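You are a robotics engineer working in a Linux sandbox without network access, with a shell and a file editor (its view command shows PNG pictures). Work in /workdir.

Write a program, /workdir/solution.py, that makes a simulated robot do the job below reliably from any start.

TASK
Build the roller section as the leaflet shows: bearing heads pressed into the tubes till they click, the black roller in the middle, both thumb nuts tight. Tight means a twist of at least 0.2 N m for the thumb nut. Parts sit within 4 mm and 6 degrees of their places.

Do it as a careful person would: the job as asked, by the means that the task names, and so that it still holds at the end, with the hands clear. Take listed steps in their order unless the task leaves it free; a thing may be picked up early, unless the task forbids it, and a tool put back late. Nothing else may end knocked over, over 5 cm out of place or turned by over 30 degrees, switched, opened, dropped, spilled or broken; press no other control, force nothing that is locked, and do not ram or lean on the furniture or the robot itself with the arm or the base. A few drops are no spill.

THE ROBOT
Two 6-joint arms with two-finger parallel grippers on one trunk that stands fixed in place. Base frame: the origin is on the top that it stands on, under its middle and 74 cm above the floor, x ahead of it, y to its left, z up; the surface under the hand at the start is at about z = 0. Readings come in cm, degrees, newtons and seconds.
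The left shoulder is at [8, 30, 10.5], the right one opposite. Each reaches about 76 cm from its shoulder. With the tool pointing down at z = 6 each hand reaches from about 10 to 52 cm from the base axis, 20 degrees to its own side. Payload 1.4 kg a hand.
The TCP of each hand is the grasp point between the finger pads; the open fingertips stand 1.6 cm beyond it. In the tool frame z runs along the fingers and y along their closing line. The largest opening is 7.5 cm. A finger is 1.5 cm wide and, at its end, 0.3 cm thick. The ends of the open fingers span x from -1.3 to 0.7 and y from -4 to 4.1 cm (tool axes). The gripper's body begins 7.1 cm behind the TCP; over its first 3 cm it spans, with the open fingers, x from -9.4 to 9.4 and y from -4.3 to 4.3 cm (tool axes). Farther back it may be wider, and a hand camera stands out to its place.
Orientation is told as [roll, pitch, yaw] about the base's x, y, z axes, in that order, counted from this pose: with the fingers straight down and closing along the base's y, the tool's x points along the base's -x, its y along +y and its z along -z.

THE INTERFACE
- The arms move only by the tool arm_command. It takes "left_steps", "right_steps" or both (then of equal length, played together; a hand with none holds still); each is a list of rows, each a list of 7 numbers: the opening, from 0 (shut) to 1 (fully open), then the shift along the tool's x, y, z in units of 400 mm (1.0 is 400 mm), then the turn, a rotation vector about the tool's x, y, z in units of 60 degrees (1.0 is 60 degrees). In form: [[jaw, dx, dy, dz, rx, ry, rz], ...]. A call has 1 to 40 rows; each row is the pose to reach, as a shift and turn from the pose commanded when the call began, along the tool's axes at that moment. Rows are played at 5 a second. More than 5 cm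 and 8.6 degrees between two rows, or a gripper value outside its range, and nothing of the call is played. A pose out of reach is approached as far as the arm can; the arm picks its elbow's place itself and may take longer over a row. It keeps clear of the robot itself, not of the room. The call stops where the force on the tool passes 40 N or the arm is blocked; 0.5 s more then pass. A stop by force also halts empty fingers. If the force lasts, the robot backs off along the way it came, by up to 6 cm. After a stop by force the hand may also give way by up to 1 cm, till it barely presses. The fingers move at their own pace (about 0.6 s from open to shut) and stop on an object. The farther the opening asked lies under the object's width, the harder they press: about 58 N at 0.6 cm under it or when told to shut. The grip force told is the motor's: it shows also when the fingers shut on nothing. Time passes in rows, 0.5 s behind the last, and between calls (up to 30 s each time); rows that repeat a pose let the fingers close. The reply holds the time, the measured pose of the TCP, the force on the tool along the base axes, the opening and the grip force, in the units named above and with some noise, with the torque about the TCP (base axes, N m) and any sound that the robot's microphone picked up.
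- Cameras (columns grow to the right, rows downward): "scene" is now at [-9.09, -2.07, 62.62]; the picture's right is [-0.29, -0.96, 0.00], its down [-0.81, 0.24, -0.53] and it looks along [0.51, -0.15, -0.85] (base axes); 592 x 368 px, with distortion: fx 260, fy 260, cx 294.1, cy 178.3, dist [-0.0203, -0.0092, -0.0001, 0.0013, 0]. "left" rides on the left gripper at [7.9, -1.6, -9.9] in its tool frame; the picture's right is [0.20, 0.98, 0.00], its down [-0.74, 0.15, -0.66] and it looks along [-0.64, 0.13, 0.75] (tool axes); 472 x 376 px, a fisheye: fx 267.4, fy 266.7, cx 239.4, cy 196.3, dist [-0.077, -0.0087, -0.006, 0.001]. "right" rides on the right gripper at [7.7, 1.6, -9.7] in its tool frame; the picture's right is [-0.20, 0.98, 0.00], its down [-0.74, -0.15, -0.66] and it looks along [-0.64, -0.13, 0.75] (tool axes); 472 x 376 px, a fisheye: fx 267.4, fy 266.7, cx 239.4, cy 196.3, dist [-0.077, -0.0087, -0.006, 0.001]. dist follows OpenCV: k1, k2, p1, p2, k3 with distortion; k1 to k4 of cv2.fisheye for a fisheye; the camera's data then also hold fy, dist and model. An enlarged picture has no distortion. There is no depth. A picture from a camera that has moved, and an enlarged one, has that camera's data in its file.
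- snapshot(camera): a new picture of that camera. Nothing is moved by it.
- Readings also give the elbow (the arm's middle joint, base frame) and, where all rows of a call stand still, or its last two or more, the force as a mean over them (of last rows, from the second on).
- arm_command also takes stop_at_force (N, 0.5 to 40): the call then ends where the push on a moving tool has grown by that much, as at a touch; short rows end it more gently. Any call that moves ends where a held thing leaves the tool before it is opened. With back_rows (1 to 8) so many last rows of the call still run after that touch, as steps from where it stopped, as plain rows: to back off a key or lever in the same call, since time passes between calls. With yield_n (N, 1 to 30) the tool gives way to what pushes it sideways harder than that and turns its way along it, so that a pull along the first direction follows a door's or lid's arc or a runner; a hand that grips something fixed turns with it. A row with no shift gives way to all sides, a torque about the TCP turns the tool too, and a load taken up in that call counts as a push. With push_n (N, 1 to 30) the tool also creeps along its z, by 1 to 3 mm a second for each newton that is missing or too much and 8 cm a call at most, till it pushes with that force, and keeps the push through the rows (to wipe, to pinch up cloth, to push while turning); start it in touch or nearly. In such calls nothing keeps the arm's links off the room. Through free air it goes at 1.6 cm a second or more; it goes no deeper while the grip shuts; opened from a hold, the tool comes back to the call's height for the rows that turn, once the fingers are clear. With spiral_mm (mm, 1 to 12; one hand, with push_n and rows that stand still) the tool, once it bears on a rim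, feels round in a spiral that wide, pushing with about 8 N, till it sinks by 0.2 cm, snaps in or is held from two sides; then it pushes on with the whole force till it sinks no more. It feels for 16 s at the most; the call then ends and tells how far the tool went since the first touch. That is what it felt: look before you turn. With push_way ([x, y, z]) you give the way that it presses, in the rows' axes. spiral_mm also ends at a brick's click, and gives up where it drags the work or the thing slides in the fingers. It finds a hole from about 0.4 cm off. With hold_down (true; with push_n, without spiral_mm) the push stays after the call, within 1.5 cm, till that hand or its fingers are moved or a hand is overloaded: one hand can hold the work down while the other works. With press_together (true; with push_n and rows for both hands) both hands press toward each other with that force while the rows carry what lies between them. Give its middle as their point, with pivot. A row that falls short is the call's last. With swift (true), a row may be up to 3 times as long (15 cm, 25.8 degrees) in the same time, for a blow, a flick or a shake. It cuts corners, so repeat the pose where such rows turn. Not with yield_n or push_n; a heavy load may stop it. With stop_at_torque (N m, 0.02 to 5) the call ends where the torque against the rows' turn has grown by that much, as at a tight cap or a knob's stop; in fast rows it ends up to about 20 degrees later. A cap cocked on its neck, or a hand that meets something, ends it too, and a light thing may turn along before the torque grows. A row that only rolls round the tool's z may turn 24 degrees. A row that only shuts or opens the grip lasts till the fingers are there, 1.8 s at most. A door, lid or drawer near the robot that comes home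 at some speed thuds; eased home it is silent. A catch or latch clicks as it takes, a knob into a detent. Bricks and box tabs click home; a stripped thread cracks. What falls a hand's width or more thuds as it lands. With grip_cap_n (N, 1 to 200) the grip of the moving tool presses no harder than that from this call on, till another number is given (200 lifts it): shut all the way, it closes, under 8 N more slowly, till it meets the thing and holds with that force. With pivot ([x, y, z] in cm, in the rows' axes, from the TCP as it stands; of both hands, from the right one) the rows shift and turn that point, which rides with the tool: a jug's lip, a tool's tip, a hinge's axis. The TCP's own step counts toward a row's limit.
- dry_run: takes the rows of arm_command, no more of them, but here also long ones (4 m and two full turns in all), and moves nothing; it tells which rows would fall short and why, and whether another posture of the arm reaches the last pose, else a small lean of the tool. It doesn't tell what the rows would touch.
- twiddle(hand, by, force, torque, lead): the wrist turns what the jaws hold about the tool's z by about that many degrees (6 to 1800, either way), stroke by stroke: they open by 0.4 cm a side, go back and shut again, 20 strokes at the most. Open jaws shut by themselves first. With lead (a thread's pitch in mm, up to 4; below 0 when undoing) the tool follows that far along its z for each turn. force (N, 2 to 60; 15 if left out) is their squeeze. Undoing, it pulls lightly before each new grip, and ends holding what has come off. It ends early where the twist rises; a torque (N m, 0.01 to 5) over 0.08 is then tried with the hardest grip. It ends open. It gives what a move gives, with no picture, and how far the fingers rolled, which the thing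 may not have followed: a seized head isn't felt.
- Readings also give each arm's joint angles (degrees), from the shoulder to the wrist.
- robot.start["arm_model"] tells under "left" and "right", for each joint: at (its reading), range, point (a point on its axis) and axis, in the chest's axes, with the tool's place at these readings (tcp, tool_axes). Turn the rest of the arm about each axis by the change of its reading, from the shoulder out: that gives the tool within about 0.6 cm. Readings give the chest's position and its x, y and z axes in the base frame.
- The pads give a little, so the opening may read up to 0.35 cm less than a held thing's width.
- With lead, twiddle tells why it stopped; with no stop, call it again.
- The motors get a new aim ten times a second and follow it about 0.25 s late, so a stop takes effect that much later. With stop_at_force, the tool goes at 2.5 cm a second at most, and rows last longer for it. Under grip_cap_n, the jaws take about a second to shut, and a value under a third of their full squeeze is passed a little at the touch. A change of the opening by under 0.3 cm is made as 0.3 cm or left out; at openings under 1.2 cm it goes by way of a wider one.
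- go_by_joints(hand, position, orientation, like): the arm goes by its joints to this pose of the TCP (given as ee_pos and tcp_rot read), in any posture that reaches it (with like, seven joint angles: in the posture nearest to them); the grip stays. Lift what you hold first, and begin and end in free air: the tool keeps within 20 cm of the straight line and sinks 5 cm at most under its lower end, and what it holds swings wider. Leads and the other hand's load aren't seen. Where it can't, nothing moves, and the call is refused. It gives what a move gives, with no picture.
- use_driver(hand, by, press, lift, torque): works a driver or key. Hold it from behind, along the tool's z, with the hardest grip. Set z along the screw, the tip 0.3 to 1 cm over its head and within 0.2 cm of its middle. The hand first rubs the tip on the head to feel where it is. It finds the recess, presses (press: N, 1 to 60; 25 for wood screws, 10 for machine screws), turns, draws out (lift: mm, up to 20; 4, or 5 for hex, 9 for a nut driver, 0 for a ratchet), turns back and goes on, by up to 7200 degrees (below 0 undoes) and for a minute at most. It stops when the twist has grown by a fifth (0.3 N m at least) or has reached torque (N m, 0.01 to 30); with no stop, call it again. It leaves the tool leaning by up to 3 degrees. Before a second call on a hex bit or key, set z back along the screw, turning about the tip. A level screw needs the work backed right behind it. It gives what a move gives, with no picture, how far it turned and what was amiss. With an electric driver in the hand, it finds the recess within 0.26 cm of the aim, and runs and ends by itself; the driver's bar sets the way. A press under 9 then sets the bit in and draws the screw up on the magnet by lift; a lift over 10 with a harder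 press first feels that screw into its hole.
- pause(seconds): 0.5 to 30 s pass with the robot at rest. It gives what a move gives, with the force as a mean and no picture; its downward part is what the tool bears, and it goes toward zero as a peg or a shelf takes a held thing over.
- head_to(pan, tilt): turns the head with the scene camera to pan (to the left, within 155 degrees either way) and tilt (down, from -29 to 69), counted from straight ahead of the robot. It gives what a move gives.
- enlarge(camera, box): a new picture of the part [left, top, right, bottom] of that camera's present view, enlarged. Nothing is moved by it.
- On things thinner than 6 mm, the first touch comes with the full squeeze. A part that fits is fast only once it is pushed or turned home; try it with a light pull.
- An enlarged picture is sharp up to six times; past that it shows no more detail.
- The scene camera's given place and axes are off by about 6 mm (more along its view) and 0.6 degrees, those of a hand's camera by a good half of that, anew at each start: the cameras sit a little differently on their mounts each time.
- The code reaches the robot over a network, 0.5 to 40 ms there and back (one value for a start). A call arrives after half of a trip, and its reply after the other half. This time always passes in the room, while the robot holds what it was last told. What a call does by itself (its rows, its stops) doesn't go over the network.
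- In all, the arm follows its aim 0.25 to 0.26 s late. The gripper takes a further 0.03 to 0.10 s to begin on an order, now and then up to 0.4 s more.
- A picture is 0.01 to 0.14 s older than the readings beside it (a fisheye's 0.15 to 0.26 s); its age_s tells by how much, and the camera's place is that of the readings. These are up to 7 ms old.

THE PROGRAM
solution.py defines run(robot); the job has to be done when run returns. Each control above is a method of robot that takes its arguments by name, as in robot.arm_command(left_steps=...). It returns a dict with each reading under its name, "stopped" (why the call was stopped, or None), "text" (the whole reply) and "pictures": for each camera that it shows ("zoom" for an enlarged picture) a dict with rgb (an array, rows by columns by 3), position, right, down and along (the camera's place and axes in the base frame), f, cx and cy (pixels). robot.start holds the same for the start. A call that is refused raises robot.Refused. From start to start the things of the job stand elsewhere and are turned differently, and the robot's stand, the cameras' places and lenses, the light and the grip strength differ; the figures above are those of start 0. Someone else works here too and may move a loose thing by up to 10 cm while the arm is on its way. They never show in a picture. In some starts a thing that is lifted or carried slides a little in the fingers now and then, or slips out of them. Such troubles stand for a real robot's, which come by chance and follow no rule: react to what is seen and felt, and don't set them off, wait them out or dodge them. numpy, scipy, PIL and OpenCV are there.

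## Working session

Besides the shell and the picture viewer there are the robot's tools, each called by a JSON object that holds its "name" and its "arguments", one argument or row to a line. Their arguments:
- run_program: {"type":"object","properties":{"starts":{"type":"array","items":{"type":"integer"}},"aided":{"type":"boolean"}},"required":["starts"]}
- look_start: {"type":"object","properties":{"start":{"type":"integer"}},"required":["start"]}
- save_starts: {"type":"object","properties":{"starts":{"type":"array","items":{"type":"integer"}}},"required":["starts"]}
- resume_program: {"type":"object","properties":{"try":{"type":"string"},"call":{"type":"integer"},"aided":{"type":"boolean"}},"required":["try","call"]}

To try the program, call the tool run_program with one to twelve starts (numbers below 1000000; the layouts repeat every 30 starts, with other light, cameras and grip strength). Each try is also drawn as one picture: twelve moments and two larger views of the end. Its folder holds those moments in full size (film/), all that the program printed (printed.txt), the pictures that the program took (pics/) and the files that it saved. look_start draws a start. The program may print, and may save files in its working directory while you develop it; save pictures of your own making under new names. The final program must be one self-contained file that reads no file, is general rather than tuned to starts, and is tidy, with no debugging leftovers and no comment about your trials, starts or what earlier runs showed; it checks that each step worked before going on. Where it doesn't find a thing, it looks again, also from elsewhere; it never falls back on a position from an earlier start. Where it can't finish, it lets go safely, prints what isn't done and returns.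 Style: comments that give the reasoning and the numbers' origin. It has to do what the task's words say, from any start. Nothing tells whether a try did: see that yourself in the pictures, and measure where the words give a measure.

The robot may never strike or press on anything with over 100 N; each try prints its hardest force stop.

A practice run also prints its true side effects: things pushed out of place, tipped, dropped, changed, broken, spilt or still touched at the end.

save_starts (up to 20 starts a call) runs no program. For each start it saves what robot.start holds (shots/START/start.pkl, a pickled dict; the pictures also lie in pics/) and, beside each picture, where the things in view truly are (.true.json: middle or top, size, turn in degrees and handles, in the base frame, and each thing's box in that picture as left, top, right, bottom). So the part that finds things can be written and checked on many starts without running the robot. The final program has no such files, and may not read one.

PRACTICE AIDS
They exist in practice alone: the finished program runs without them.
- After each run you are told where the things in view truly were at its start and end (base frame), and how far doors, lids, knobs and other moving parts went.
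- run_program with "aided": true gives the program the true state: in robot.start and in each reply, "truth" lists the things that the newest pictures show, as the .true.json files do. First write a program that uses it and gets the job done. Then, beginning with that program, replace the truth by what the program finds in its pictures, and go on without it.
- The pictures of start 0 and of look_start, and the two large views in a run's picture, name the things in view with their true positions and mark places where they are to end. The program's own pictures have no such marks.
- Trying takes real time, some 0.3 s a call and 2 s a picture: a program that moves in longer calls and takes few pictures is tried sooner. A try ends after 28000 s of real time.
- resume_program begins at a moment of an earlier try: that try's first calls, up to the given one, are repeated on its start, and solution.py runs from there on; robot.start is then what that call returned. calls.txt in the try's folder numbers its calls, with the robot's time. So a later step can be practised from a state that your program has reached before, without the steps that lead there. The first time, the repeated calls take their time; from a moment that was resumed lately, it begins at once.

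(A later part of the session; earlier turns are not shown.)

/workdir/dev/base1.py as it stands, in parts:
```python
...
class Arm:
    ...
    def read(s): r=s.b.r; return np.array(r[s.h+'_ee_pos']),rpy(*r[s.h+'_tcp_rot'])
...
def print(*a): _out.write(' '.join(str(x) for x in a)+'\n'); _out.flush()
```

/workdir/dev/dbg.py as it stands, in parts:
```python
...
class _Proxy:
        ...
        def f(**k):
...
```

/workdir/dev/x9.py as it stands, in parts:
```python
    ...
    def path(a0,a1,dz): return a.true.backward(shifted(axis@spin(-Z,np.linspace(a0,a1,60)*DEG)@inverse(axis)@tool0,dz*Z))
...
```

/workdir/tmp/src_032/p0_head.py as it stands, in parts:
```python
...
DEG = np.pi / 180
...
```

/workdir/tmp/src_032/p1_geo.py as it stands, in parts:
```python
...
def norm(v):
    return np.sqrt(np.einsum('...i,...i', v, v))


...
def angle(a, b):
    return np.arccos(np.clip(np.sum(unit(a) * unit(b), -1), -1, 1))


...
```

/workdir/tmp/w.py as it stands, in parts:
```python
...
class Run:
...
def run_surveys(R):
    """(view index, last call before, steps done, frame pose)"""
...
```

```bash
cd /workdir && show(){ awk -F'[][|]' -v a=$2 -v b=$3 '$2>=a && $2<=b' runs/$1/out.txt | grep -v "settle" | cut -c1-230; }; echo 42a; show 032_start42 80 110; echo; echo 42b; show 032_start42 170 195
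```

```text
42a
[80|142]   sight frame 0.75 0.95 363 [-0.12 -0.    0.16] 0.22 err[0.65 0.03 0.25] t0
[80|142] CHECKPOINT calibrated
[80|142] plans [4.96 5.52 6.04 5.97 5.17 5.93]
[80|142] pick right bearing head [ 29.87 -22.95   3.11] 0.80 2.41 [-0.34  0.    2.69] [ 0.34  0.   -0.94]
[83|152]   sight bearing head 0.98 0.86 144 [0.14 0.04 0.16] 0.19 err[ 0.91 -0.02  0.17] t0
[86|157]   took bearing head 0.88 1.00 [-0.07 -0.06 -0.08]
[89|161]   sight bearing head 0.95 0.89 122 [-0.03 -0.01 -0.02] 0.04 err[ 0.91 -0.04  0.17] t0
[89|161] pick left steel tube [38.55 24.72  3.73] 1.40 2.55 [ 0.  0. -3.] [-0.98  0.    0.17]
[92|169]   sight steel tube 0.70 1.00 24 [ 0.9  -2.57 -4.31] 10.78 err[ 1.65 -2.55 -4.29] t90
[95|172] found steel tube 1.31 [38.52 24.68  3.67] err[ 0.72 -0.02 -0.03] t90
[95|172] SETBACK no hand can get at the steel tube
[110|189]   sight frame 0.74 0.97 363 [-0.13 -0.    0.16] 0.23 err[0.65 0.03 0.25] t0
[110|189]   sight frame 0.93 1.00 83 [ 0.01  0.03 -0.02] 0.46 err[ 3.1  36.16 -0.56] t0
[110|189]   sight black tube 0.91 0.97 143 [ 0.    0.   -0.01] 0.10 err[ 0.68 -0.03  0.1 ] t90
[110|189]   sight steel tube 0.88 0.80 141 [ 0.08  0.04 -0.1 ] 0.14 err[ 0.81  0.06 -0.04] t90
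[110|189]   sight side guide 0.98 1.00 130 [-0.11  0.1   0.17] 0.31 err[ 0.62 -0.    0.25] t0
[110|189]   sight side guide 0.97 1.00 182 [-0.11  0.07  0.14] 0.47 err[0.65 0.01 0.27] t0
[110|189]   sight bearing head 0.80 0.87 151 [ 0.1  -0.04 -0.15] 0.16 err[ 0.82 -0.07 -0.13] t0
[110|189]   sight bearing head 0.80 0.87 150 [ 0.11 -0.04 -0.15] 0.19 err[ 0.88 -0.12 -0.17] t0
[110|189]   sight bearing head 0.74 0.89 149 [ 0.12 -0.07 -0.16] 0.06 err[ 0.96 -0.17 -0.17] t0
[110|189]   sight bearing head 0.75 0.91 150 [ 0.1  -0.03 -0.11] 0.34 err[ 0.88 -0.05 -0.12] t0
[110|189]   sight bearing head 0.74 0.87 151 [ 0.12 -0.05 -0.13] 0.17 err[ 0.94 -0.07 -0.12] t0
[110|189]   sight thumb nut 0.83 1.00 81 [-0.09 -0.08  0.15] 0.66 err[ 0.57 -0.07  0.18] t0
[110|189]   sight thumb nut 0.84 0.91 71 [-0.02 -0.    0.01] 0.39 err[0.76 0.09 0.05] t0
[110|189]   sight frame 0.74 1.00 96 [ 0.05  0.04 -0.08] 0.03 err[-1.57 28.96 -3.88] t0
[110|189]   sight frame 0.69 1.00 89 [ 0.04 -0.04 -0.06] 0.03 err[ -2.27 -26.12  -3.86] t0
[110|189]   sight steel tube 0.86 0.91 140 [ 0.04  0.05 -0.08] 0.62 err[ 0.77  0.04 -0.01] t90
[110|189] plans [4.96 5.52 6.04 5.97 5.17 5.93]
[110|189] pick left steel tube [38.53 24.69  3.77] 1.20 2.55 [ 0.  0. -3.] [-0.98  0.    0.17]

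42b
[172|317]   sight steel tube 0.76 1.00 124 [-0.1   0.07  0.01] 0.52 err[ 0.65 -1.02  0.03] t90
[175|322]   took steel tube 4.90 5.00 [ 0.09 -0.03 -0.05]
[178|326]   sight steel tube 0.71 0.94 88 [ 0.01 -0.04  0.04] 0.81 err[ 0.63 -1.04  0.26] t90
[178|326] hover left steel tube 1.22 [16.   -5.    8.95] [ 0. -0. -1.] [ 0.46 -0.81 -0.35]
[182|339]   sight steel tube 0.62 0.71 86 [ 0.08 -0.07 -0.04] 1.78 err[ 0.94 -0.11 -1.29] t2
[187|346]   > arm_command left hand out of reach, approached as far as the arm can: row 6 (row 6: the arm would meet the robot's body; short by 0.5 cm and 1.0 degrees)
[188|347] SETBACK the left arm stopped: fell short
[191|351]   > arm_command left hand out of reach, approached as far as the arm can: row 1 (row 1: the arm would meet the robot's body; short by 0.8 cm and 2.0 degrees)
```

```bash
cd /workdir && cat tmp/k6.py; cat src/p3_vision.py
```

```text
exec(open('/workdir/tmp/w.py').read())
R=Run(sys.argv[1]); ims=[]
for n in map(int,sys.argv[2:]):
    fs=[f for f in R.fits if f['n']==n]; v=R.view(fs[0]['view']); im=np.ascontiguousarray(v.rgb[...,::-1].copy()); k=800/im.shape[1]; im=cv2.resize(im,None,fx=k,fy=k,interpolation=cv2.INTER_CUBIC)
    done=set()
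    for f in fs:
        if f['shape'] in done: continue
        done.add(f['shape'])
        for p in v.project(f['T'],v.edges(R.shape(f['shape']),f['T'],[O(R.shape(a),T) for a,T in f['others'] if a])[0]): cv2.circle(im,(int((p[0]+.5)*k),int((p[1]+.5)*k)),1,(255,0,255) if len(done)==1 else (0,0,255),-1)
    ims.append(im)
sheet(ims,cols=2)
# ---------------------------------------------------------------- pictures

def camera_pose(picture):
    T = pose(picture['position'])
    T[:3, :3] = Rotation.from_matrix(np.array([picture[k] for k in ('right', 'down', 'along')]).T).as_matrix()
    return T


class Lens:
    """Maps points in a camera's frame to pixels."""

    def __init__(self, picture):
        self.focal = np.array([picture['f'], picture.get('fy', picture['f'])])
        self.centre = np.array([picture['cx'], picture['cy']])
        self.dist = picture.get('dist')
        self.fisheye = picture.get('model') == 'fisheye'
        self.size = np.array(picture['rgb'].shape[1::-1])

    def pixels(self, points):
        flat = points[..., :2] / np.maximum(points[..., 2:], .1)
        radius = norm(flat)[..., None] + 1e-9
        if self.fisheye:
            off = np.arctan(radius)
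            flat = flat * off * np.polyval([*self.dist[::-1], 1], off * off) / radius
        elif self.dist is not None:
            flat = flat * np.polyval([self.dist[1], self.dist[0], 1], np.minimum(radius, 2) ** 2)
        return flat * self.focal + self.centre

    def covers(self, pixels, rim=4):
        inside = ((pixels > rim) & (pixels < self.size - 1 - rim)).all(-1)
        # The fisheye's picture ends in a circle of about 255 px.
        return inside & (norm(pixels - self.centre) < 245) if self.fisheye else inside


GAMMA = 2.2


class View:
    """A picture with the true pose of its camera, prepared for matching edges and colours."""
    BINS = 8

    def __init__(self, picture, T, balls=np.zeros((0, 4))):
        self.lens, self.T, self.balls, self.rgb = Lens(picture), T, balls, picture['rgb']
        red, green, blue = cv2.split(cv2.GaussianBlur(self.rgb.astype(np.float32), (0, 0), 1.2) + 8)
        grey = (red + green + blue) / 3
        # Ratios, so that neither the light's strength nor a shadow matters much.
        light, greenness, untinted = grey / np.median(grey), green / np.maximum(red, blue), np.abs(red - blue) < .3 * grey
        self.colours = {'blue': (blue > 1.45 * red) & (blue > 1.12 * green),
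                        'yellow': (red > 1.6 * blue) & (green > 1.4 * blue) & (green > .62 * red),
                        'top': greenness > 1.07, 'dark': (light < .7) & untinted,
                        # Blackened steel may glint or mirror the top; unlike a shadow on the top it is hardly green.
                        'dim': untinted & ((light < .9) & (greenness < 1.12) | (light < .4))}
        # The classes overlap: glare on the top goes down to a greenness of 1.07, grey in a green light up to 1.08.
        self.colours['plain'] = (greenness < 1.095) & ~self.colours['blue'] & (red < 1.6 * blue)
        self.colours['pale'] = self.colours['plain'] & ~self.colours['dark']
        # Colour counts extra: grey metal and the green top can be equally bright.
        planes, self.light = (cv2.GaussianBlur(np.float32(self.rgb) ** power, (0, 0), .8) for power in (1, GAMMA))
        planes += .6 * (planes - planes.mean(2, keepdims=True))
        self.dx, self.dy = (cv2.Sobel(planes, cv2.CV_32F, i, 1 - i) / 8 for i in (1, 0))
        xx, yy, xy = (np.einsum('ijk,ijk->ij', a, b) for a, b in ((self.dx,) * 2, (self.dy,) * 2, (self.dx, self.dy)))
        strength = np.sqrt((xx + yy + np.hypot(xx - yy, 2 * xy)) / 2)
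        self.faint = 2.2 * max(np.percentile(strength, 35), .6)
        facing = np.arctan2(2 * xy, xx - yy) / 2
        edges = cv2.Canny(*((20 * strength * f(facing)).astype(np.int16) for f in (np.cos, np.sin)),
                          20 * self.faint, 32 * self.faint, L2gradient=True) > 0
        bins = facing * self.BINS / np.pi
        self.to_edge = np.stack([cv2.distanceTransform(
            np.uint8(~edges | (np.abs((bins - k + self.BINS / 2) % self.BINS - self.BINS / 2) > .9)), cv2.DIST_L2, 3)
            for k in range(self.BINS)])

    def project(self, T, points):
        return self.lens.pixels(carry(inverse(self.T) @ T, points))

    def scale(self, T):
        """Pixels per cm at T."""
        return self.lens.focal[0] / norm(T[:3, 3] - self.T[:3, 3])

    def shows(self, T, points, others, near=False):
        """Which points are in the picture and hidden neither by the arms nor by other things."""
        if len(points) > 4000:      # to spare memory
            return np.concatenate([self.shows(T, half, others, near) for half in np.array_split(points, 2)])
        eye, world = self.T[:3, 3], carry(T, points)
        keep = self.lens.covers(self.project(T, points))
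        reach, centres = norm(world - eye), self.balls[:, :3] - eye
        along = unit(world - eye) @ centres.T
        keep &= ~((norm(centres) ** 2 - along ** 2 < (1.4 * self.balls[:, 3]) ** 2)
                  & (along > 2 * self.balls[:, 3]) & (along < reach[:, None])).any(1)
        for other in others:
            local = carry(inverse(other.T), np.vstack([eye, world]))
            keep &= ~other.shape.hides(local[0], local[1:], shrink=-.1 if near else .1)
        return keep

    def edges(self, shape, T, others=(), hidden=False):
        """The edge points of a shape at T that should show, and their normals in the picture."""
        points, ways = shape.outline((inverse(T) @ self.T)[:3, 3])
        keep = slice(None) if hidden else self.shows(T, points, others)
        along = unit(self.project(T, points[keep] + .01 * ways[keep]) - self.project(T, points[keep]))
        return points[keep], along[:, ::-1] * (1, -1)

    def patches(self, shape, T, others=(), hidden=False):
        """The points on the coloured faces of a shape at T that should show, and their colours."""
        eye = (inverse(T) @ self.T)[:3, 3]
        pick = np.flatnonzero(shape.tints.astype(bool))
        pick = pick[::1 + len(pick) // 200]
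        pick = pick[~shape.hides(eye, shape.skin[pick] + .05 * unit(eye - shape.skin[pick]), shrink=0)]
        if not hidden:
            pick = pick[self.shows(T, shape.skin[pick], others)]
        return shape.skin[pick], shape.tints[pick]

    def sample(self, maps, pixels, *first):
        u, v = (np.clip(np.rint(pixels[..., i]).astype(int), 0, self.lens.size[i] - 1) for i in (0, 1))
        return maps[(*first, v, u)]

    def bins(self, normals):
        return np.rint(np.arctan2(normals[:, 1], normals[:, 0]) * self.BINS / np.pi).astype(int) % self.BINS

    def colour_share(self, T, points, tints):
        pixels = self.project(T, points)
        return sum(self.sample(self.colours[tint], pixels[..., tints == tint, :]).sum(-1)
                   for tint in set(tints)) / max(len(tints), 1)

    def offsets(self, pixels, normals, reach):
        """How far along its normal each point lies from the nearest edge of its direction; 99 with none in reach."""
        def profile(image, steps):
            where = pixels[:, None] + steps[..., None] * normals[:, None]
            return cv2.remap(image, np.float32(where), None, cv2.INTER_CUBIC, borderMode=cv2.BORDER_REPLICATE)

        steps = np.arange(-np.ceil(reach) - 1, np.ceil(reach) + 2)
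        dx, dy = profile(self.dx, steps), profile(self.dy, steps)
        nx, ny = normals.T[:, :, None, None]
        across, along = norm(dx * nx + dy * ny), norm(dy * nx - dx * ny)
        before, here, after = across[:, :-2], across[:, 1:-1], across[:, 2:]
        peak = (here >= before) & (here > after) & (here > self.faint) & (along[:, 1:-1] < .6 * here)
        peak &= here > .25 * across.max(1, keepdims=True)
        found = np.where(peak, steps[1:-1] + .5 * (after - before) / np.maximum(2 * here - before - after, 1e-6), 99)
        found = found[np.arange(len(found)), np.abs(found).argmin(1)]
        # A lens blurs light, not grey values; in these an edge lies toward its dark side, and dark things look small.
        steps = np.arange(-11, 12) / 4
        light = profile(self.light, found[:, None] + steps)
        rise = norm(np.float64(light[:, 6:] - light[:, :-6])) ** 8 + 1e-9
        return found + rise @ steps[3:-3] / rise.sum(1)


SURE = .9      # a match of the right thing scores 1 to 1.4, a chance one seldom reaches this


class Sight:
    """A shape's pose as fitted to a picture, with its covariance and the share of edges and colours that agree."""

    def __init__(self, T, cov, edges=0., weakest=0., colour=0., count=0):
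        self.T, self.cov, self.edges, self.colour, self.count = T, cov, edges, colour, count
        self.weakest = weakest      # the share among the edges of the direction that agrees least
        self.score = edges + .5 * min(colour, .8)
        self.clear = self.score > SURE or edges > .6        # from close by, steel takes the colour of what it mirrors


def sensitivity(view, T, points, normals):
    """Pixels that each edge point moves along its normal for a step of the pose."""
    moved = view.project(nudged(T, np.vstack([np.zeros(6), 1e-4 * np.eye(6)])), points)
    return np.einsum('kni,ni->nk', moved[1:] - moved[0], normals) / 1e-4


def anneal(view, shape, guess, cov, others):
    """Search the poses that cov allows for the one whose edges and colours match best, from coarse to fine."""
    root = np.linalg.cholesky(cov)
    blur = max(view.scale(guess) * shape.size / 40, 1.5)
    crowd, best = None, guess
    while True:
        points, normals = view.edges(shape, best, others)
        if len(points) < 8:
            return best
        pick = RANDOM.permutation(len(points))[:90]
        points, normals = points[pick], normals[pick]
        patch, tints = (a[::3] for a in view.patches(shape, best, others))
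        # Steps are drawn so that each moves the edges by about the present blur.
        effect = sensitivity(view, best, points, normals) @ root / blur
        stiffness = np.eye(6) + effect.T @ effect / len(points)
        if crowd is None:
            crowd = RANDOM.normal(size=(int(np.clip(60 * np.sqrt(np.linalg.det(stiffness)), 200, 12000)), 6))
            crowd[0] = 0
        else:
            steps = RANDOM.normal(size=(400, 6)) @ np.linalg.cholesky(np.linalg.inv(stiffness)).T
            crowd = np.vstack([crowd, crowd[RANDOM.integers(len(crowd), size=400)] + .6 * steps])
        poses = nudged(guess, crowd @ root.T)
        near = view.sample(view.to_edge, view.project(poses, points), view.bins(normals))
        merit = (1 / (1 + (near / blur) ** 2)).mean(1) + .4 * view.colour_share(poses, patch, tints)
        order = np.argsort(.002 * norm(crowd) ** 2 - merit)
        crowd, best = crowd[order[:25]], poses[order[0]]
        if blur < 1.2:
            return best
        blur *= .78


def fit(view, shape, guess, cov, others=(), search=True):
    """The most likely pose of a shape in a view, given a guess with its covariance."""
    T = anneal(view, shape, guess, cov, others) if search else guess
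    prior = np.linalg.inv(cov)
    # Edges are found to about 0.4 px, and the shapes are true to about 0.015 cm.
    noise = np.hypot(.4, .015 * view.scale(T))
    for width in noise * np.array([4, 3, 2.5, 2, 2, 2]):
        points, normals = view.edges(shape, T, others)
        if len(points) < 8:
            return Sight(guess, cov)
        miss = view.offsets(view.project(T, points), normals, 2 * width)
        effect = sensitivity(view, T, points, normals)
        # Neighbouring points err together, so all of them count as 30 at the most.
        weight = np.maximum(1 - (miss / (2 * width)) ** 2, 0) ** 2 * min(1, 30 / len(points)) / noise ** 2
        known = prior + effect.T @ (weight[:, None] * effect)
        T = nudged(T, np.linalg.solve(known, effect.T @ (weight * miss) - prior @ gap(T, guess)))
    # Seen edge-on, a ring shrinks to a line; points that fall together count as one.
    agree, pixels = 1 / (1 + (miss / (2 * noise)) ** 4), view.project(T, points)
    counts = 1 / (cdist(pixels, pixels) < .15 * view.scale(T)).sum(1)
    shares = np.linalg.eigvals(np.linalg.solve((counts * normals.T) @ normals + np.eye(2), (counts * agree * normals.T) @ normals))
    return Sight(T, np.linalg.inv(known), np.average(agree, weights=counts), shares.real.min(),
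                 view.colour_share(T, *view.patches(shape, T, others)), len(points))


TOP_COLOUR = np.array([98, 124, 100])


def stitched(tiles, focal=1000):
    """One picture from enlarged tiles that share a camera pose."""
    lenses = [Lens(tile) for tile in tiles]
    corners = np.array([(np.array([(0, 0), lens.size - 1]) - lens.centre) / lens.focal for lens in lenses]) * focal
    centre = -np.floor(corners.min((0, 1)))
    size = np.ceil(corners.max((0, 1)) + centre).astype(int)
    rgb, filled = np.zeros((size[1], size[0], 3), np.float32), np.zeros(size[::-1], bool)
    for tile, lens in zip(tiles, lenses):
        grow = focal / lens.focal
        warp = np.c_[np.diag(grow), centre - grow * lens.centre], tuple(size), None
        layer = cv2.warpAffine(np.float32(tile['rgb']), *warp, cv2.INTER_CUBIC, cv2.BORDER_REPLICATE)
        inside = cv2.warpAffine(np.ones(lens.size[::-1], np.uint8), *warp, cv2.INTER_NEAREST) > 0
        if (inside & filled).any():     # each tile has its own exposure
            layer *= np.median((rgb[inside & filled] + 1) / (np.abs(layer[inside & filled]) + 1))
        rgb[~filled] = layer[~filled]
        filled |= inside
    rgb *= TOP_COLOUR / np.median(rgb, (0, 1))      # the top fills most of it: this undoes the light's cast
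    return {'rgb': np.uint8(np.clip(rgb, 0, 255)), 'f': focal, 'cx': centre[0], 'cy': centre[1]}
```

```bash
cd /workdir && export OMP_NUM_THREADS=1 && python tmp/k6.py 032_start49 292 304 519 526
```

```text
(no output)
```

View /workdir/tmp/m.png

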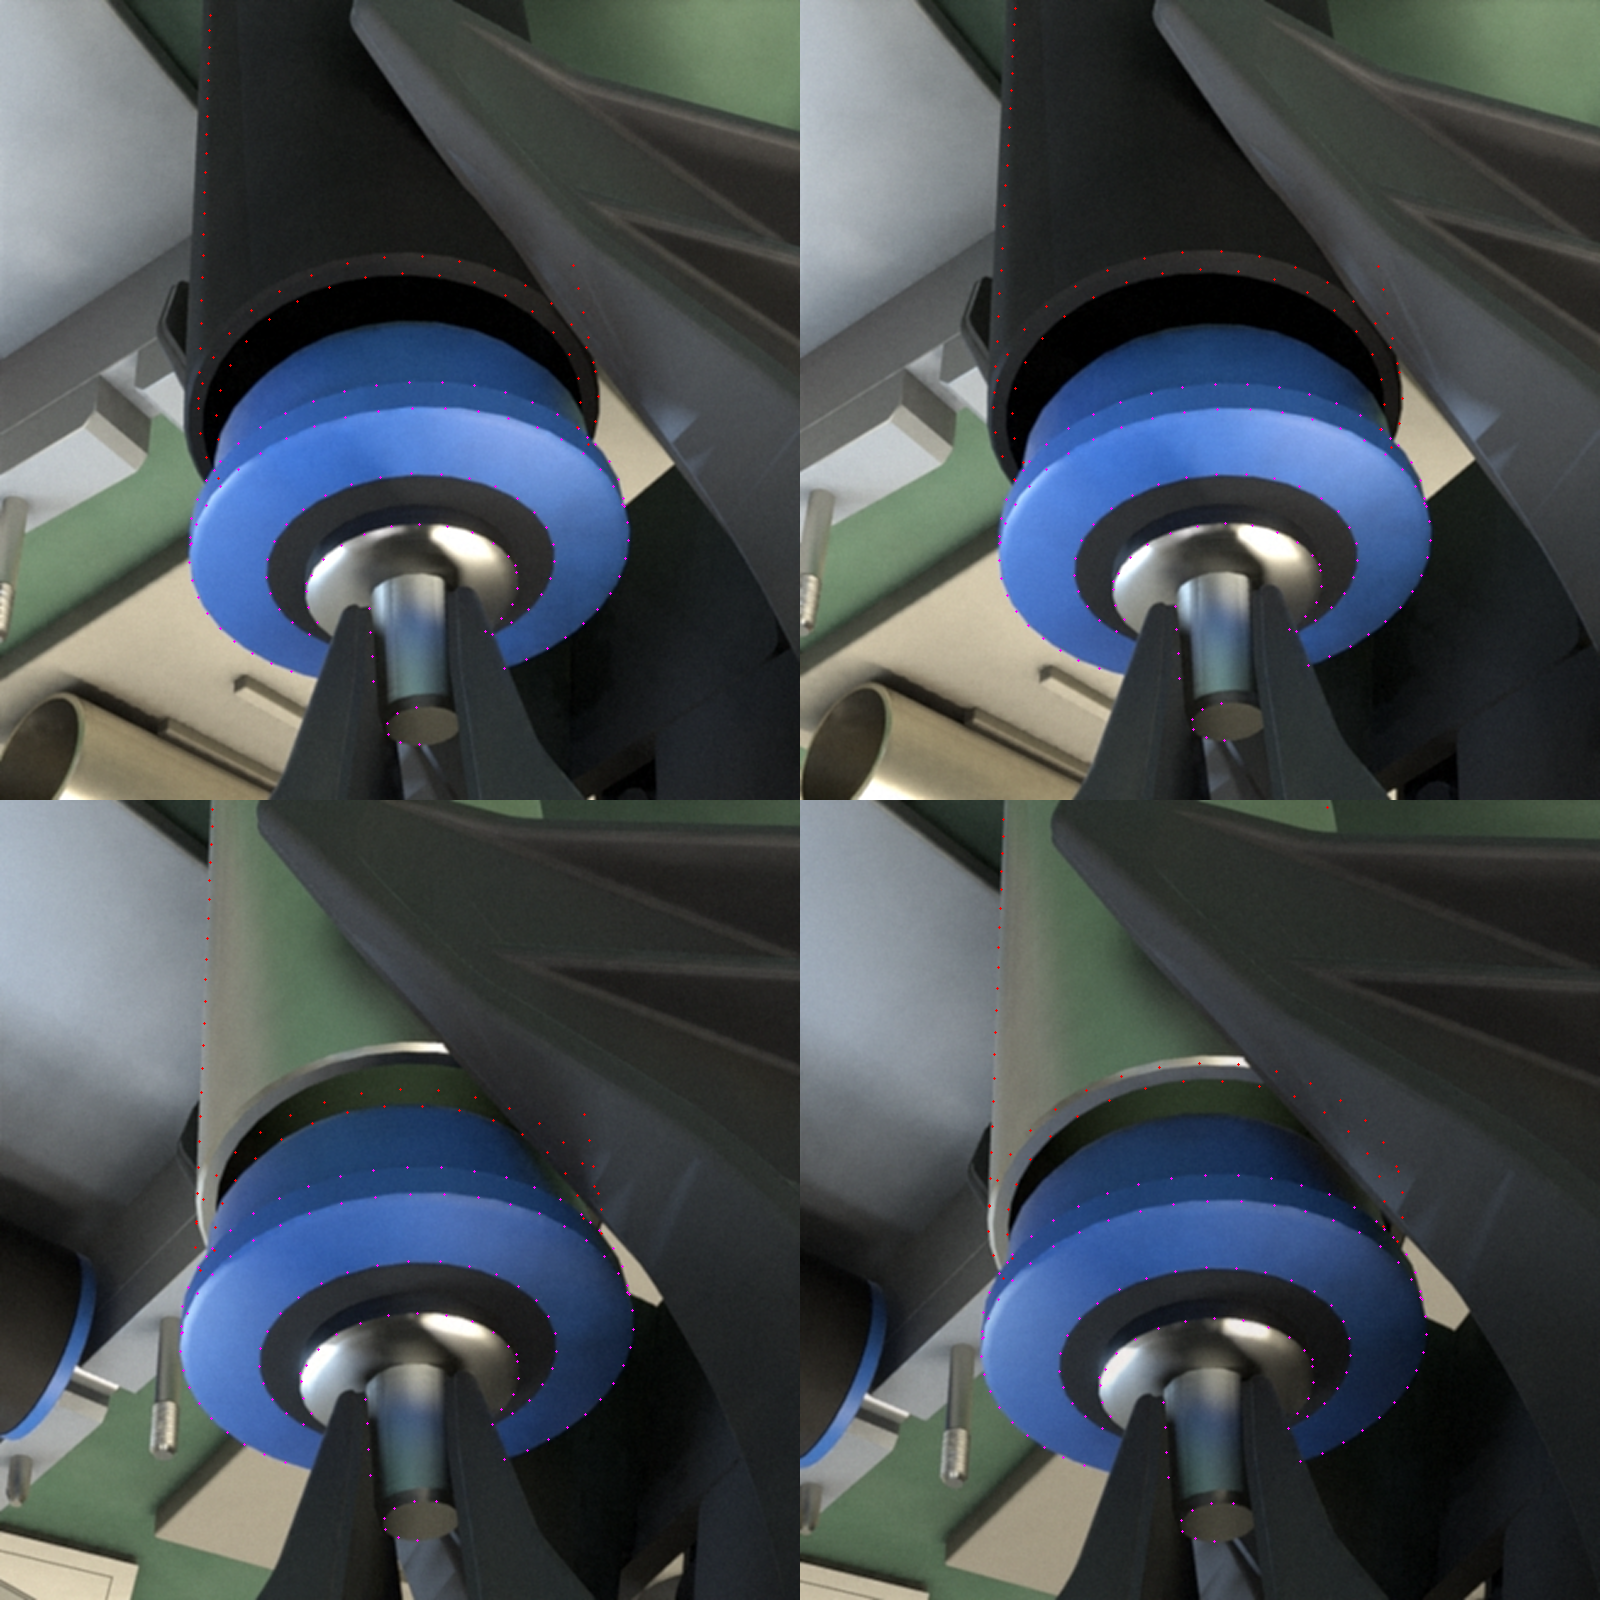

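```bash
cd /workdir && export OMP_NUM_THREADS=1 && cat tmp/w.py && cat > tmp/o1.py <<'E'
exec(open('/workdir/tmp/w.py').read())
import os
rows=[]
for d in sorted(glob.glob('runs/028_*')+glob.glob('runs/032_*')):
    if not os.path.exists(d+'/out.txt'): continue
    L=open(d+'/out.txt').read().split('\n')
    for a,b in zip(L,L[1:]):
        if 'sight bearing head' in a and 'tube' in b and 'sight' in b and a.split('|')[0]==b.split('|')[0]:
            m=re.match(r'\[(\d+)\|\d+\]\s+sight (\w+) tube ([\d.]+) ([\d.]+) (\d+) \[(.*?)\] ([\d.]+) err\[(.*?)\] t(\d+)',b)
            h=re.search(r'err\[(.*?)\]',a)
            if m and int(m[9])<20:
                e=np.array(m[8].split(),float)-np.array(h[1].split(),float)
                rows.append((d[5:],int(m[1]),m[2],float(m[3]),float(m[4]),int(m[5]),norm(np.array(m[6].split(),float)),float(m[7]),norm(e[:2]),int(m[9])))
A=np.array([r[3:] for r in rows]); print(len(A))
for lo,hi in ((0,.6),(.6,.7),(.7,.8),(.8,1.1)):
    k=(A[:,0]>=lo)&(A[:,0]<hi); print(lo,hi,k.sum(),'shift',np.percentile(A[k,3],(50,90,100)),'ang',np.percentile(A[k,4],(50,90,100)),'relerr',np.percentile(A[k,5],(50,90,100)))
for r in rows:
    if r[3]<.65 or r[7]>3 or r[8]>.35: print(r[:6],np.array(r[6:]))
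E
python tmp/o1.py
```

```text
import sys,pickle,json,time,glob
for f in sorted(glob.glob('/workdir/src/p[0-9]*.py')): exec(compile(open(f).read(),f,'exec'))
src=open('/workdir/tmp/v.py').read(); exec(src[src.index('np.set_print'):])
def note(*a): print(*[f'{x:.2f}' if isinstance(x,(float,np.floating)) else x for x in a])
class Run:
    def __init__(s,name):
        s.dir=glob.glob(f'/workdir/runs/{name}*')[0] if not glob.glob(f'/workdir/runs/{name}') else f'/workdir/runs/{name}'; d=pickle.load(open(s.dir+'/dbg.pkl','rb')); s.__dict__.update(d); s.start=int(s.dir.split('start')[1].split('_')[0])
    def picture(s,i):
        p=dict(s.views[i][0]); n=p['rgb']
        f=s.dir+'/'+n if isinstance(n,str) else sorted((f for f in glob.glob(f'{s.dir}/pics/*.png') if '/000_' not in f),key=lambda f:int(f.split('/')[-1].split('_')[0]))[n-1]
        p['rgb']=cv2.imread(f)[...,::-1].copy(); return p
    def view(s,i): return View(s.picture(i),*s.views[i][1:])
    def start_reply(s):
        r=dict(s.log[0][2]); r['pictures']={c:dict(p,rgb=np.zeros(p['rgb'],np.uint8)) for c,p in r['pictures'].items()}; return r
    def cell(s):
        class R: start=s.start_reply(); Refused=KeyError
        return Cell(R)
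    def shape(s,n): return eval(n)
    def show(s,f,size=450,**k):
        v=s.view(f['view']); return overlay(v,[(s.shape(f['shape']),f['T'])],others=[O(s.shape(n),T) for n,T in f['others'] if n],size=size,label=f"{f['n']} {f['shape']} {f['edges']:.2f} {f['colour']:.2f} {f['count']}",**k)
def tiles_of(d,first=0,n=8):
    fs=sorted(glob.glob(d+'/pics/*_zoom.png'),key=lambda f:int(f.split('/')[-1].split('_')[0]))[first:first+n]
    return [dict(json.load(open(f[:-3]+'json')),rgb=cv2.imread(f)[...,::-1].copy()) for f in fs]
def surveys(names):
    for name in names:
        d=f'/workdir/runs/{name}'; t=tiles_of(d); R=Run(name); yield R.start,View(stitched(t),camera_pose(t[0]),R.views[0][2])
SURVEYS=['013_start0','013_start2','013_start8','013_start14','013_start17','013_start18','012_start13']

def ASM(n): return Assembly([(FRAME,pose())]+[st[1:] for st in STEPS[:n]])
import re
def run_surveys(R):
    """(view index, last call before, steps done, frame pose)"""
    txt=open(R.dir+'/out.txt').read(); done=[(int(a),int(b)) for a,b in re.findall(r"\[(\d+)\|\d+\] CHECKPOINT done (\d)",txt)]
    fr=re.findall(r"\[(\d+)\|\d+\] frame [\d.]+ \[(.*?)\] \[(.*?)\]",txt); calls=[]; k=0
    for i,(n,a,r) in enumerate(R.log):
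        if n=='enlarge' and a['camera']=='scene':
            k+=1
            if k%8==0: calls.append(i)
    idx=[i for i,v in enumerate(R.views) if isinstance(v[0]['rgb'],str)]; out=[]
    for i,n in zip(idx,calls):
        f=[f for f in fr if int(f[0])<=n]; p,x=(np.array(a.split(),float) for a in f[-1][1:])
        out.append((i,n,max([0]+[b for a,b in done if a<n]),pose(p*(1,1,0),np.arctan2(x[1],x[0])*Z)))
    return out
79
0 0.6 5 shift [0.47 0.81 0.83] ang [0.54 0.97 1.02] relerr [0.22 0.45 0.49]
0.6 0.7 21 shift [0.36 0.56 2.01] ang [ 1.03  1.84 10.62] relerr [0.11 0.35 1.74]
0.7 0.8 49 shift [0.28 0.45 1.39] ang [1.18 2.22 2.77] relerr [0.1  0.19 0.78]
0.8 1.1 4 shift [0.27 0.31 0.32] ang [0.55 1.   1.18] relerr [0.05 0.11 0.13]
('028_start12', 319, 'black', 0.63, 0.58, 61) [0.36 1.24 0.11 1.  ]
('028_start19', 487, 'steel', 0.63, 0.74, 54) [1.07 0.68 0.9  0.  ]
('028_start19', 496, 'steel', 0.76, 0.84, 42) [1.39 0.93 0.78 0.  ]
('028_start6', 294, 'steel', 0.0, 0.0, 0) [0.   0.   0.05 1.  ]
('032_start43', 157, 'steel', 0.7, 0.67, 62) [0.41 2.77 0.36 2.  ]
('032_start49', 287, 'black', 0.63, 0.77, 59) [0.56 1.28 0.35 1.  ]
('032_start49', 292, 'black', 0.54, 0.84, 67) [0.78 1.02 0.39 2.  ]
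('032_start49', 304, 'black', 0.61, 0.79, 83) [ 2.01 10.62  1.74  2.  ]
('032_start49', 333, 'black', 0.63, 0.5, 61) [0.41 0.75 0.12 1.  ]
('032_start49', 339, 'black', 0.59, 0.84, 63) [0.83 0.54 0.49 1.  ]
('032_start49', 519, 'steel', 0.55, 0.74, 55) [0.47 0.89 0.22 1.  ]
('032_start49', 526, 'steel', 0.57, 0.63, 61) [0.47 0.52 0.18 1.  ]
```

```bash
cd /workdir && export OMP_NUM_THREADS=1 && cat > tmp/o2.py <<'E'
exec(open('/workdir/tmp/w.py').read())
import os,itertools
# cases in which a wide search won over the narrow one
for d in sorted(glob.glob('runs/028_*')+glob.glob('runs/032_*')):
    if not os.path.exists(d+'/dbg.pkl'): continue
    R=Run(d[5:]); txt=open(d+'/out.txt').read()
    for k,g in itertools.groupby(R.fits,key=lambda f:(f['view'],f['shape'],f['guess'].tobytes())):
        g=list(g)
        if len(g)<3 or not np.allclose(g[2]['cov'],9*g[0]['cov']): continue
        sc=[f['edges']+.5*min(f['colour'],.8) for f in g]; b=0
        for i,p in zip(range(1,len(g)),(0,.07,.07)):
            if sc[i]-p>sc[b]: b=i
        if b>=2:
            n=int(np.argmax(sc[:2])); f=g[b]
            line=[l for l in txt.split('\n') if l.startswith(f"[{f['n']}|") and f"{f['edges']:.2f} {f['colour']:.2f} {f['count']} " in l]
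            print(d[5:],f['n'],f['shape'],f"narrow {g[n]['edges']:.2f} {g[n]['colour']:.2f} {g[n]['count']} wide {f['edges']:.2f} {f['colour']:.2f} {f['count']}",f"{norm((f['T']-f['guess'])[:3,3]):.1f} {angle(f['T'][:3,2],f['guess'][:3,2])/DEG:.0f}",line[0].split('err')[-1] if line else '')
E
python tmp/o2.py
```

```text
028_start10 840 NUT narrow 0.26 0.14 85 wide 0.34 0.29 32 4.2 3 [ 3.09 -2.78  5.86] t126
028_start10 1310 NUT narrow 0.29 0.48 63 wide 0.36 0.61 28 3.1 86 [14.59 53.12 -3.74] t126
028_start10 1427 NUT narrow 0.32 0.71 67 wide 0.70 0.70 52 1.3 50 [-12.42  -1.76  -3.4 ] t126
028_start11 936 NUT narrow 0.15 0.16 85 wide 0.12 0.36 41 3.8 6 [-2.22  0.77  2.36] t86
028_start12 187 STEEL[2] narrow 0.57 0.62 114 wide 0.70 0.53 130 0.0 1 [0.18 0.13 0.02] t1
028_start15 641 GUIDE narrow 0.80 1.00 132 wide 0.88 1.00 132 0.3 0 [-0.04  0.18  0.31] t0
028_start16 112 STEEL[0] narrow 0.71 0.39 60 wide 0.76 0.48 60 0.4 2 [0.23 0.4  0.02] t2
028_start16 810 ASM(3) narrow 0.57 0.97 398 wide 0.65 0.87 386 0.2 1 [0.27 0.22 0.17] t0
028_start19 496 STEEL[0] narrow 0.67 0.83 41 wide 0.76 0.84 42 1.4 1 [1.41 0.05 0.73] t0
028_start6 620 HEAD narrow 0.18 0.33 93 wide 0.98 0.89 56 5.7 1 [-0.38 -0.76  0.21] t0
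032_start38 631 GUIDE narrow 0.77 1.00 135 wide 0.89 1.00 135 0.2 1 [0.75 0.54 0.21] t0
032_start42 92 STEEL[0] narrow 0.57 1.00 92 wide 0.70 1.00 24 5.1 11 [ 1.65 -2.55 -4.29] t90
032_start42 565 STEEL[0] narrow 0.66 0.45 60 wide 0.72 0.48 60 0.5 2 [0.93 0.1  0.13] t0
032_start43 157 STEEL[0] narrow 0.59 0.72 61 wide 0.70 0.67 62 0.4 3 [-0.63 -0.18  0.08] t2
032_start49 304 BLACK[0] narrow 0.56 0.65 67 wide 0.61 0.79 83 2.0 11 [ 1.6   1.2  -0.06] t2
032_start49 351 BLACK[0] narrow 0.50 0.76 68 wide 0.77 0.56 67 0.4 0 [0.41 0.08 0.01] t1
032_start49 572 STEEL[0] narrow 0.64 0.59 59 wide 0.70 0.61 59 0.4 0 [ 0.49  0.1  -0.07] t1
032_start49 777 GUIDE narrow 0.78 0.74 83 wide 0.83 0.81 84 0.2 0 [ 0.46 -0.17 -0.07] t0
```

```bash
cd /workdir && show(){ awk -F'[][|]' -v a=$2 -v b=$3 '$2>=a && $2<=b' runs/$1/out.txt | grep -v "settle" | grep "$4" | cut -c1-200; }; echo 43; show 032_start43 98 146 "steel\|SETB"; echo; show 032_start43 505 550 "steel\|SETB";  echo; show 032_start43 575 615 "steel\|SETB"; echo 37; show 032_start37 932 1030 "nut\|SETB"; echo 47; show 032_start47 985 1045 "nut\|SETB"
```

```text
43
[99|173]   sight steel tube 0.91 0.70 64 [ 0.07 -0.01  0.  ] 0.11 err[-0.63 -0.34  0.01] t90
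[99|173] hover left steel tube 1.38 [22.  -9.   6.5] [0. 0. 1.] [ 0.5  -0.85 -0.17]
[101|181] SETBACK the left arm stopped: stopped in row 29 (left hand): the held thing left the tool; the commanded pose is now the measured one
[116|196]   sight steel tube 0.88 0.76 133 [-0.08 -0.03  0.09] 0.03 err[-0.74 -0.48  0.12] t90
[116|196] found steel tube 1.19 [39.74 15.52  3.83] err[-0.76 -0.48  0.13] t90
[116|196] pick left steel tube [39.84 15.55  3.72] 5.37 1.94 [ 0.  0. -3.] [-0.98  0.    0.17]
[119|213]   sight steel tube 0.81 1.00 91 [0.04 0.09 0.01] 0.36 err[-0.63 -0.36  0.03] t90
[122|217] found steel tube 0.57 [26.73 30.14  2.25] err[-13.77  14.14  -1.45] t90
[122|217] SETBACK the steel tube is not where it was seen
[137|231]   sight steel tube 0.89 0.78 133 [-0.07 -0.02  0.08] 0.02 err[-0.73 -0.47  0.1 ] t90
[137|231] found steel tube 0.81 [44.09 -2.6   2.86] err[  3.59 -18.6   -0.84] t90
[137|231] pick left steel tube [39.84 15.55  3.72] 1.77 1.94 [0. 0. 3.] [ 0.98  0.   -0.17]
[140|248]   sight steel tube 0.92 0.79 92 [-0.07  0.01 -0.04] 0.41 err[-0.73 -0.44 -0.01] t90
[143|254]   took steel tube 4.88 5.00 [-0.01 -0.07 -0.1 ]
[146|258]   sight steel tube 0.89 0.73 64 [ 0.08 -0.    0.06] 0.10 err[-0.72 -0.32  0.04] t90
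[146|258] hover left steel tube 1.46 [22.  -9.   6.5] [0. 0. 1.] [ 0.49 -0.85 -0.17]

[510|896] found steel tube 0.84 [20.72 13.2   2.57] err[-16.28  27.4   -1.53] t90
[513|914] found steel tube 0.68 [29.35 15.58  4.15] err[-7.65 29.78  0.05] t90
[516|919] found steel tube 0.86 [ 36.83 -33.93   4.06] err[ -0.17 -19.73  -0.04] t90
[519|925] found steel tube 0.95 [37.    0.71  3.11] err[ 0.   14.91 -0.99] t90
[519|925] pick left steel tube [37.01  0.6   3.21] 0.65 4.14 [0.  0.  1.5] [0.98 0.   0.17]
[522|936]   sight steel tube 0.61 0.93 68 [-0.24  1.44 -3.62] 8.56 err[-0.23 16.24 -4.51] t90
[525|940] found steel tube 0.69 [33.21  1.86  2.81] err[-3.79 16.06 -1.29] t90
[525|940] SETBACK the steel tube is not where it was seen
[539|956] found steel tube 0.82 [20.37 13.1   3.37] err[-16.63  27.3   -0.73] t90
[547|956] found steel tube 0.83 [20.58 12.99  2.89] err[-16.42  27.19  -1.21] t90
[550|974] found steel tube 0.59 [29.67 27.77  3.33] err[-7.33 41.97 -0.77] t90

[585|1038] pick left steel tube [24.5  30.91  4.  ] 2.49 1.94 [0. 0. 3.] [ 0.98  0.   -0.17]
[588|1042]   sight steel tube 0.43 0.94 95 [ 0.83  0.42 -1.69] 6.21 err[-11.67  45.53  -1.79] t90
[591|1046] found steel tube 0.80 [23.91 30.42  2.4 ] err[-13.09  44.62  -1.7 ] t90
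[591|1046] SETBACK the steel tube is not where it was seen
[606|1061] found steel tube 0.84 [20.41 13.13  3.27] err[-16.59  27.33  -0.83] t90
37
[934|1609]   sight thumb nut 0.93 1.00 64 [0.08 0.01 0.13] 0.65 err[-0.15  0.13  0.18] t0
[934|1609] hover left thumb nut 2.05 [28.87 -1.47  8.7 ] [0. 0. 1.] [ 0.19 -0.27 -0.94]
[936|1613] SETBACK the left arm stopped: stopped in row 9 (left hand): the held thing left the tool; the commanded pose is now the measured one
[948|1621] found thumb nut 1.04 [34.84  8.15  2.49] err[-0.16 -0.05 -0.11] t90
[948|1621] pick right thumb nut [34.96  8.18  2.33] 2.65 3.90 [0.34 0.   2.19] [-0.34  0.   -0.94]
[952|1641]   sight thumb nut 0.50 0.62 25 [-0.29  0.73 -0.07] 10.15 err[-0.34  0.6  -0.45] t90
[956|1654] found thumb nut 1.07 [34.7   8.27  2.6 ] err[-0.3   0.07 -0.  ] t90
[956|1654] pick left thumb nut [34.71  8.21  2.52] 1.58 40.00 [-1.28  0.    1.02] [0.98 0.   0.17]
[959|1670]   sight thumb nut 0.75 1.00 96 [ 0.23 -0.07 -0.04] 2.15 err[-0.06 -0.06 -0.16] t90
[964|1678]   took thumb nut 2.56 2.62 [-0.03 -0.01 -0.06]
[967|1682]   sight thumb nut 0.80 0.95 79 [-0.05  0.06  0.26] 0.24 err[-0.13  0.01  0.08] t90
[967|1682] hand over left thumb nut 3.72 0.46 [-52.63 -18.54  63.91 -48.26  -9.27   4.12] [47.16  2.97 -4.16 65.52 -1.68 18.9 ] [-0.   -0.24  1.91] [ 0.    0.34 -0.94]
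[970|1697]   sight thumb nut 0.76 0.98 78 [0.03 0.01 0.01] 0.26 err[-0.16 -0.16  0.1 ] t8
[973|1704]   sight thumb nut 0.80 0.81 51 [-0.12  0.09 -0.04] 2.76 err[-0.22 -0.02  0.08] t8
[981|1715]   took thumb nut 0.00 2.62 [ 0.02 -0.03 -0.64]
[984|1720] SETBACK the fingers missed the thumb nut
[992|1737] SETBACK the left arm stopped: stopped in row 17 (left hand): the held thing left the tool; the commanded pose is now the measured one
[1004|1744] found thumb nut 1.28 [41.12 22.58  2.24] err[-0.18 -0.02  0.14] t0
[1004|1744] pick left thumb nut [41.21 22.62  2.13] 2.26 2.90 [-0.34  0.    2.19] [ 0.34  0.   -0.94]
[1007|1758]   sight thumb nut 0.84 1.00 79 [-0.02  0.09  0.06] 0.91 err[-0.12  0.12  0.09] t0
[1011|1765]   took thumb nut 2.56 2.62 [-0.03  0.02 -0.01]
[1014|1769]   sight thumb nut 0.93 1.00 62 [0.06 0.04 0.05] 0.53 err[-0.1   0.2   0.11] t1
[1014|1769] hover left thumb nut 2.03 [28.87 -1.47  8.7 ] [0. 0. 1.] [ 0.2  -0.27 -0.94]
[1017|1774]   sight thumb nut 0.99 0.48 63 [ 0.01  0.02 -0.  ] 0.19 err[-0.19 -0.15  0.06] t1
[1027|1786]   sight thumb nut 0.92 0.48 62 [0.   0.02 0.01] 0.65 err[-0.15 -0.06  0.01] t0
[1027|1786]   descent thumb nut [ 0.06 -0.   -0.69  0.06 -0.01 -0.69] [2.6, -2.5, 4.7]
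47
[988|1704]   sight thumb nut 0.85 0.86 80 [0.03 0.02 0.03] 0.23 err[0.58 0.49 0.13] t0
[997|1710]   sight thumb nut 0.73 0.97 76 [-0.02  0.03  0.05] 1.96 err[0.52 0.59 0.09] t48
[997|1710] pick left thumb nut [23.35 46.99  1.15] 4.30 2.21 [-0.17  0.    2.23] [ 0.17  0.   -0.98]
[1000|1720]   sight thumb nut 0.84 1.00 75 [-0.04 -0.18  0.14] 2.67 err[0.49 0.38 0.17] t48
[1004|1727]   took thumb nut 1.35 2.62 [-0.    0.45  0.23]
[1007|1732] SETBACK the fingers missed the thumb nut
[1021|1741]   sight thumb nut 0.69 0.92 84 [ 0.72  0.3  -0.49] 27.39 err[ 0.7   0.99 -0.3 ] t47
[1021|1741] found thumb nut 1.05 [23.97 47.31  1.03] err[ 0.57  0.81 -0.07] t47
[1021|1741] pick left thumb nut [23.91 47.22  1.14] 4.53 2.94 [-0.23  0.    2.53] [ 0.17  0.   -0.98]
[1024|1755]   sight thumb nut 0.80 1.00 75 [-0.04 -0.28  0.14] 1.74 err[0.46 0.43 0.17] t47
[1028|1761]   took thumb nut 2.52 2.62 [-0.05 -0.05 -0.02]
[1031|1765]   sight thumb nut 0.93 0.97 61 [ 0.05 -0.08  0.02] 1.49 err[0.43 0.38 0.18] t48
[1031|1765] hover left thumb nut 1.43 [34.64 17.51  8.7 ] [0. 0. 1.] [ 0.17 -0.08 -0.98]
[1034|1773]   sight thumb nut 0.91 0.85 60 [ 0.02  0.03 -0.01] 1.17 err[0.58 0.55 0.14] t1
[1040|1781]   sight thumb nut 0.96 0.82 60 [ 0.03  0.03 -0.01] 1.19 err[0.61 0.57 0.06] t1
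[1040|1781]   descent thumb nut [-0.16  0.08  0.06 -0.17  0.08  0.06] [2.4, -0.5, 5.8]
```

```bash
cd /workdir && show(){ awk -F'[][|]' -v a=$2 -v b=$3 '$2>=a && $2<=b' runs/$1/out.txt | grep -v "settle" | grep "$4" | cut -c1-200; }; show 032_start43 1 30 "steel"; echo;  show 032_start43 470 690 "steel\|SETB\|CHECK"; ls runs/032_start43/survey*.png | wc -l; export OMP_NUM_THREADS=1; python - <<'E'
exec(open('/workdir/tmp/w.py').read())
R=Run('032_start43'); last=None
for i,(n,a,r) in enumerate(R.log):
    t=[tuple(x['centre']) for x in r.get('truth') or [] if 'steel' in x['name']]
    if a.get('camera')=='scene' and t and t!=last: print(i,t); last=t
print([(a,b) for a,b,_,_ in run_surveys(R)])
E
```

```text
[14|12] found steel tube 1.23 [31.52 15.35  3.37] err[-0.98 -0.45 -0.33] t90
[14|12] found steel tube 1.20 [39.48 15.5   3.42] err[-1.02 -0.5  -0.28] t90

[493|890] CHECKPOINT done 2
[502|896] found steel tube 0.81 [20.48 13.41  3.1 ] err[-16.52  27.61  -1.  ] t90
[510|896] found steel tube 0.84 [20.72 13.2   2.57] err[-16.28  27.4   -1.53] t90
[513|914] found steel tube 0.68 [29.35 15.58  4.15] err[-7.65 29.78  0.05] t90
[516|919] found steel tube 0.86 [ 36.83 -33.93   4.06] err[ -0.17 -19.73  -0.04] t90
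[519|925] found steel tube 0.95 [37.    0.71  3.11] err[ 0.   14.91 -0.99] t90
[519|925] pick left steel tube [37.01  0.6   3.21] 0.65 4.14 [0.  0.  1.5] [0.98 0.   0.17]
[522|936]   sight steel tube 0.61 0.93 68 [-0.24  1.44 -3.62] 8.56 err[-0.23 16.24 -4.51] t90
[525|940] found steel tube 0.69 [33.21  1.86  2.81] err[-3.79 16.06 -1.29] t90
[525|940] SETBACK the steel tube is not where it was seen
[539|956] found steel tube 0.82 [20.37 13.1   3.37] err[-16.63  27.3   -0.73] t90
[547|956] found steel tube 0.83 [20.58 12.99  2.89] err[-16.42  27.19  -1.21] t90
[550|974] found steel tube 0.59 [29.67 27.77  3.33] err[-7.33 41.97 -0.77] t90
[553|981] found steel tube 0.84 [ 31.44 -45.11   3.1 ] err[ -5.56 -30.91  -1.  ] t90
[559|991] found steel tube 0.70 [58.3  47.04  3.14] err[21.3  61.24 -0.96] t90
[562|998] found steel tube 0.79 [ 33.71 -44.93   1.86] err[ -3.29 -30.73  -2.24] t90
[565|1003] found steel tube 0.89 [25.19 30.79  3.18] err[-11.81  44.99  -0.92] t90
[568|1008] found steel tube 0.89 [  8.89 -17.65   2.52] err[-0.91 -0.45  0.02] t90
[574|1019] found steel tube 0.97 [24.8  31.09  2.9 ] err[-12.2   45.29  -1.2 ] t90
[585|1038] pick left steel tube [24.5  30.91  4.  ] 2.49 1.94 [0. 0. 3.] [ 0.98  0.   -0.17]
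[588|1042]   sight steel tube 0.43 0.94 95 [ 0.83  0.42 -1.69] 6.21 err[-11.67  45.53  -1.79] t90
[591|1046] found steel tube 0.80 [23.91 30.42  2.4 ] err[-13.09  44.62  -1.7 ] t90
[591|1046] SETBACK the steel tube is not where it was seen
[606|1061] found steel tube 0.84 [20.41 13.13  3.27] err[-16.59  27.33  -0.83] t90
[625|1091] found steel tube 0.83 [20.54 13.43  2.96] err[-16.46  27.63  -1.14] t90
[628|1103] found steel tube 0.62 [26.6  13.45  3.77] err[-10.4   27.65  -0.33] t90
[631|1109] found steel tube 0.71 [ 37.87 -33.07   2.9 ] err[  0.87 -18.87  -1.2 ] t90
[634|1115] found steel tube 0.90 [34.   -1.61  3.62] err[-3.   12.59 -0.48] t90
[637|1120] found steel tube 0.75 [57.38 50.01  3.01] err[20.38 64.21 -1.09] t90
[640|1126] found steel tube 0.72 [ 29.08 -45.57   2.63] err[ -7.92 -31.37  -1.47] t90
[643|1132] found steel tube 0.90 [24.99 16.29  5.  ] err[-12.01  30.49   0.9 ] t90
[646|1137] found steel tube 0.93 [  8.81 -17.57   2.49] err[-0.99 -0.37 -0.01] t90
[646|1137] pick right steel tube [  8.88 -17.61   2.55] 4.94 5.48 [0. 0. 3.] [0.94 0.   0.34]
[649|1153]   sight steel tube 0.80 0.73 139 [-0.    0.03  0.03] 0.11 err[-0.92 -0.38  0.08] t90
[655|1161]   took steel tube 4.96 5.00 [ 0.05 -0.01  0.03]
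[658|1165]   sight steel tube 0.91 0.63 94 [ 0.    0.1  -0.09] 0.26 err[-0.92 -0.4   0.09] t90
[658|1165] hover right steel tube 4.56 [23.79 15.22  3.75] [-0.02  1.   -0.01] [-0.01  0.33 -0.94]
[662|1176]   sight steel tube 0.88 0.78 92 [ 0.09 -0.01 -0.01] 0.27 err[-0.75 -0.4  -0.  ] t90
[678|1202] pick left steel tube [23.85 15.14  3.86] 1.45 1.94 [ 0.  0. -3.] [-0.98  0.    0.17]
[682|1215]   sight steel tube 0.81 0.95 90 [ 0.39  0.09 -0.15] 0.10 err[-0.77 -0.27  0.01] t90
[685|1220]   took steel tube 4.92 5.00 [ 0.06  0.09 -0.07]
[688|1224]   sight steel tube 0.90 0.74 64 [-0.11  0.01  0.07] 0.84 err[-0.74 -0.39  0.11] t90
[688|1224] hover left steel tube 1.63 [22.  -9.   6.5] [ 0. -0. -1.] [ 0.49 -0.85 -0.16]
18
2 [(40.5, 16.0, 3.7), (32.5, 15.8, 3.7)]
109 [(40.5, 16.0, 3.7), (9.8, -17.2, 2.5)]
214 [(32.6, 11.4, 3.7), (9.8, -17.2, 2.5)]
319 [(37.0, -14.2, 4.1), (9.8, -17.2, 2.5)]
833 [(37.0, -14.2, 4.1), (37.3, 0.8, 4.1)]
905 [(37.2, -14.2, 4.1), (37.4, 0.8, 4.1)]
967 [(37.0, -14.2, 4.1), (37.3, 0.8, 4.1)]
[(0, 14), (9, 47), (18, 80), (23, 116), (26, 137), (38, 221), (55, 326), (83, 502), (84, 510), (90, 539), (91, 547), (105, 606), (107, 625), (145, 840), (154, 912), (162, 974), (170, 1164), (178, 1414)]
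```

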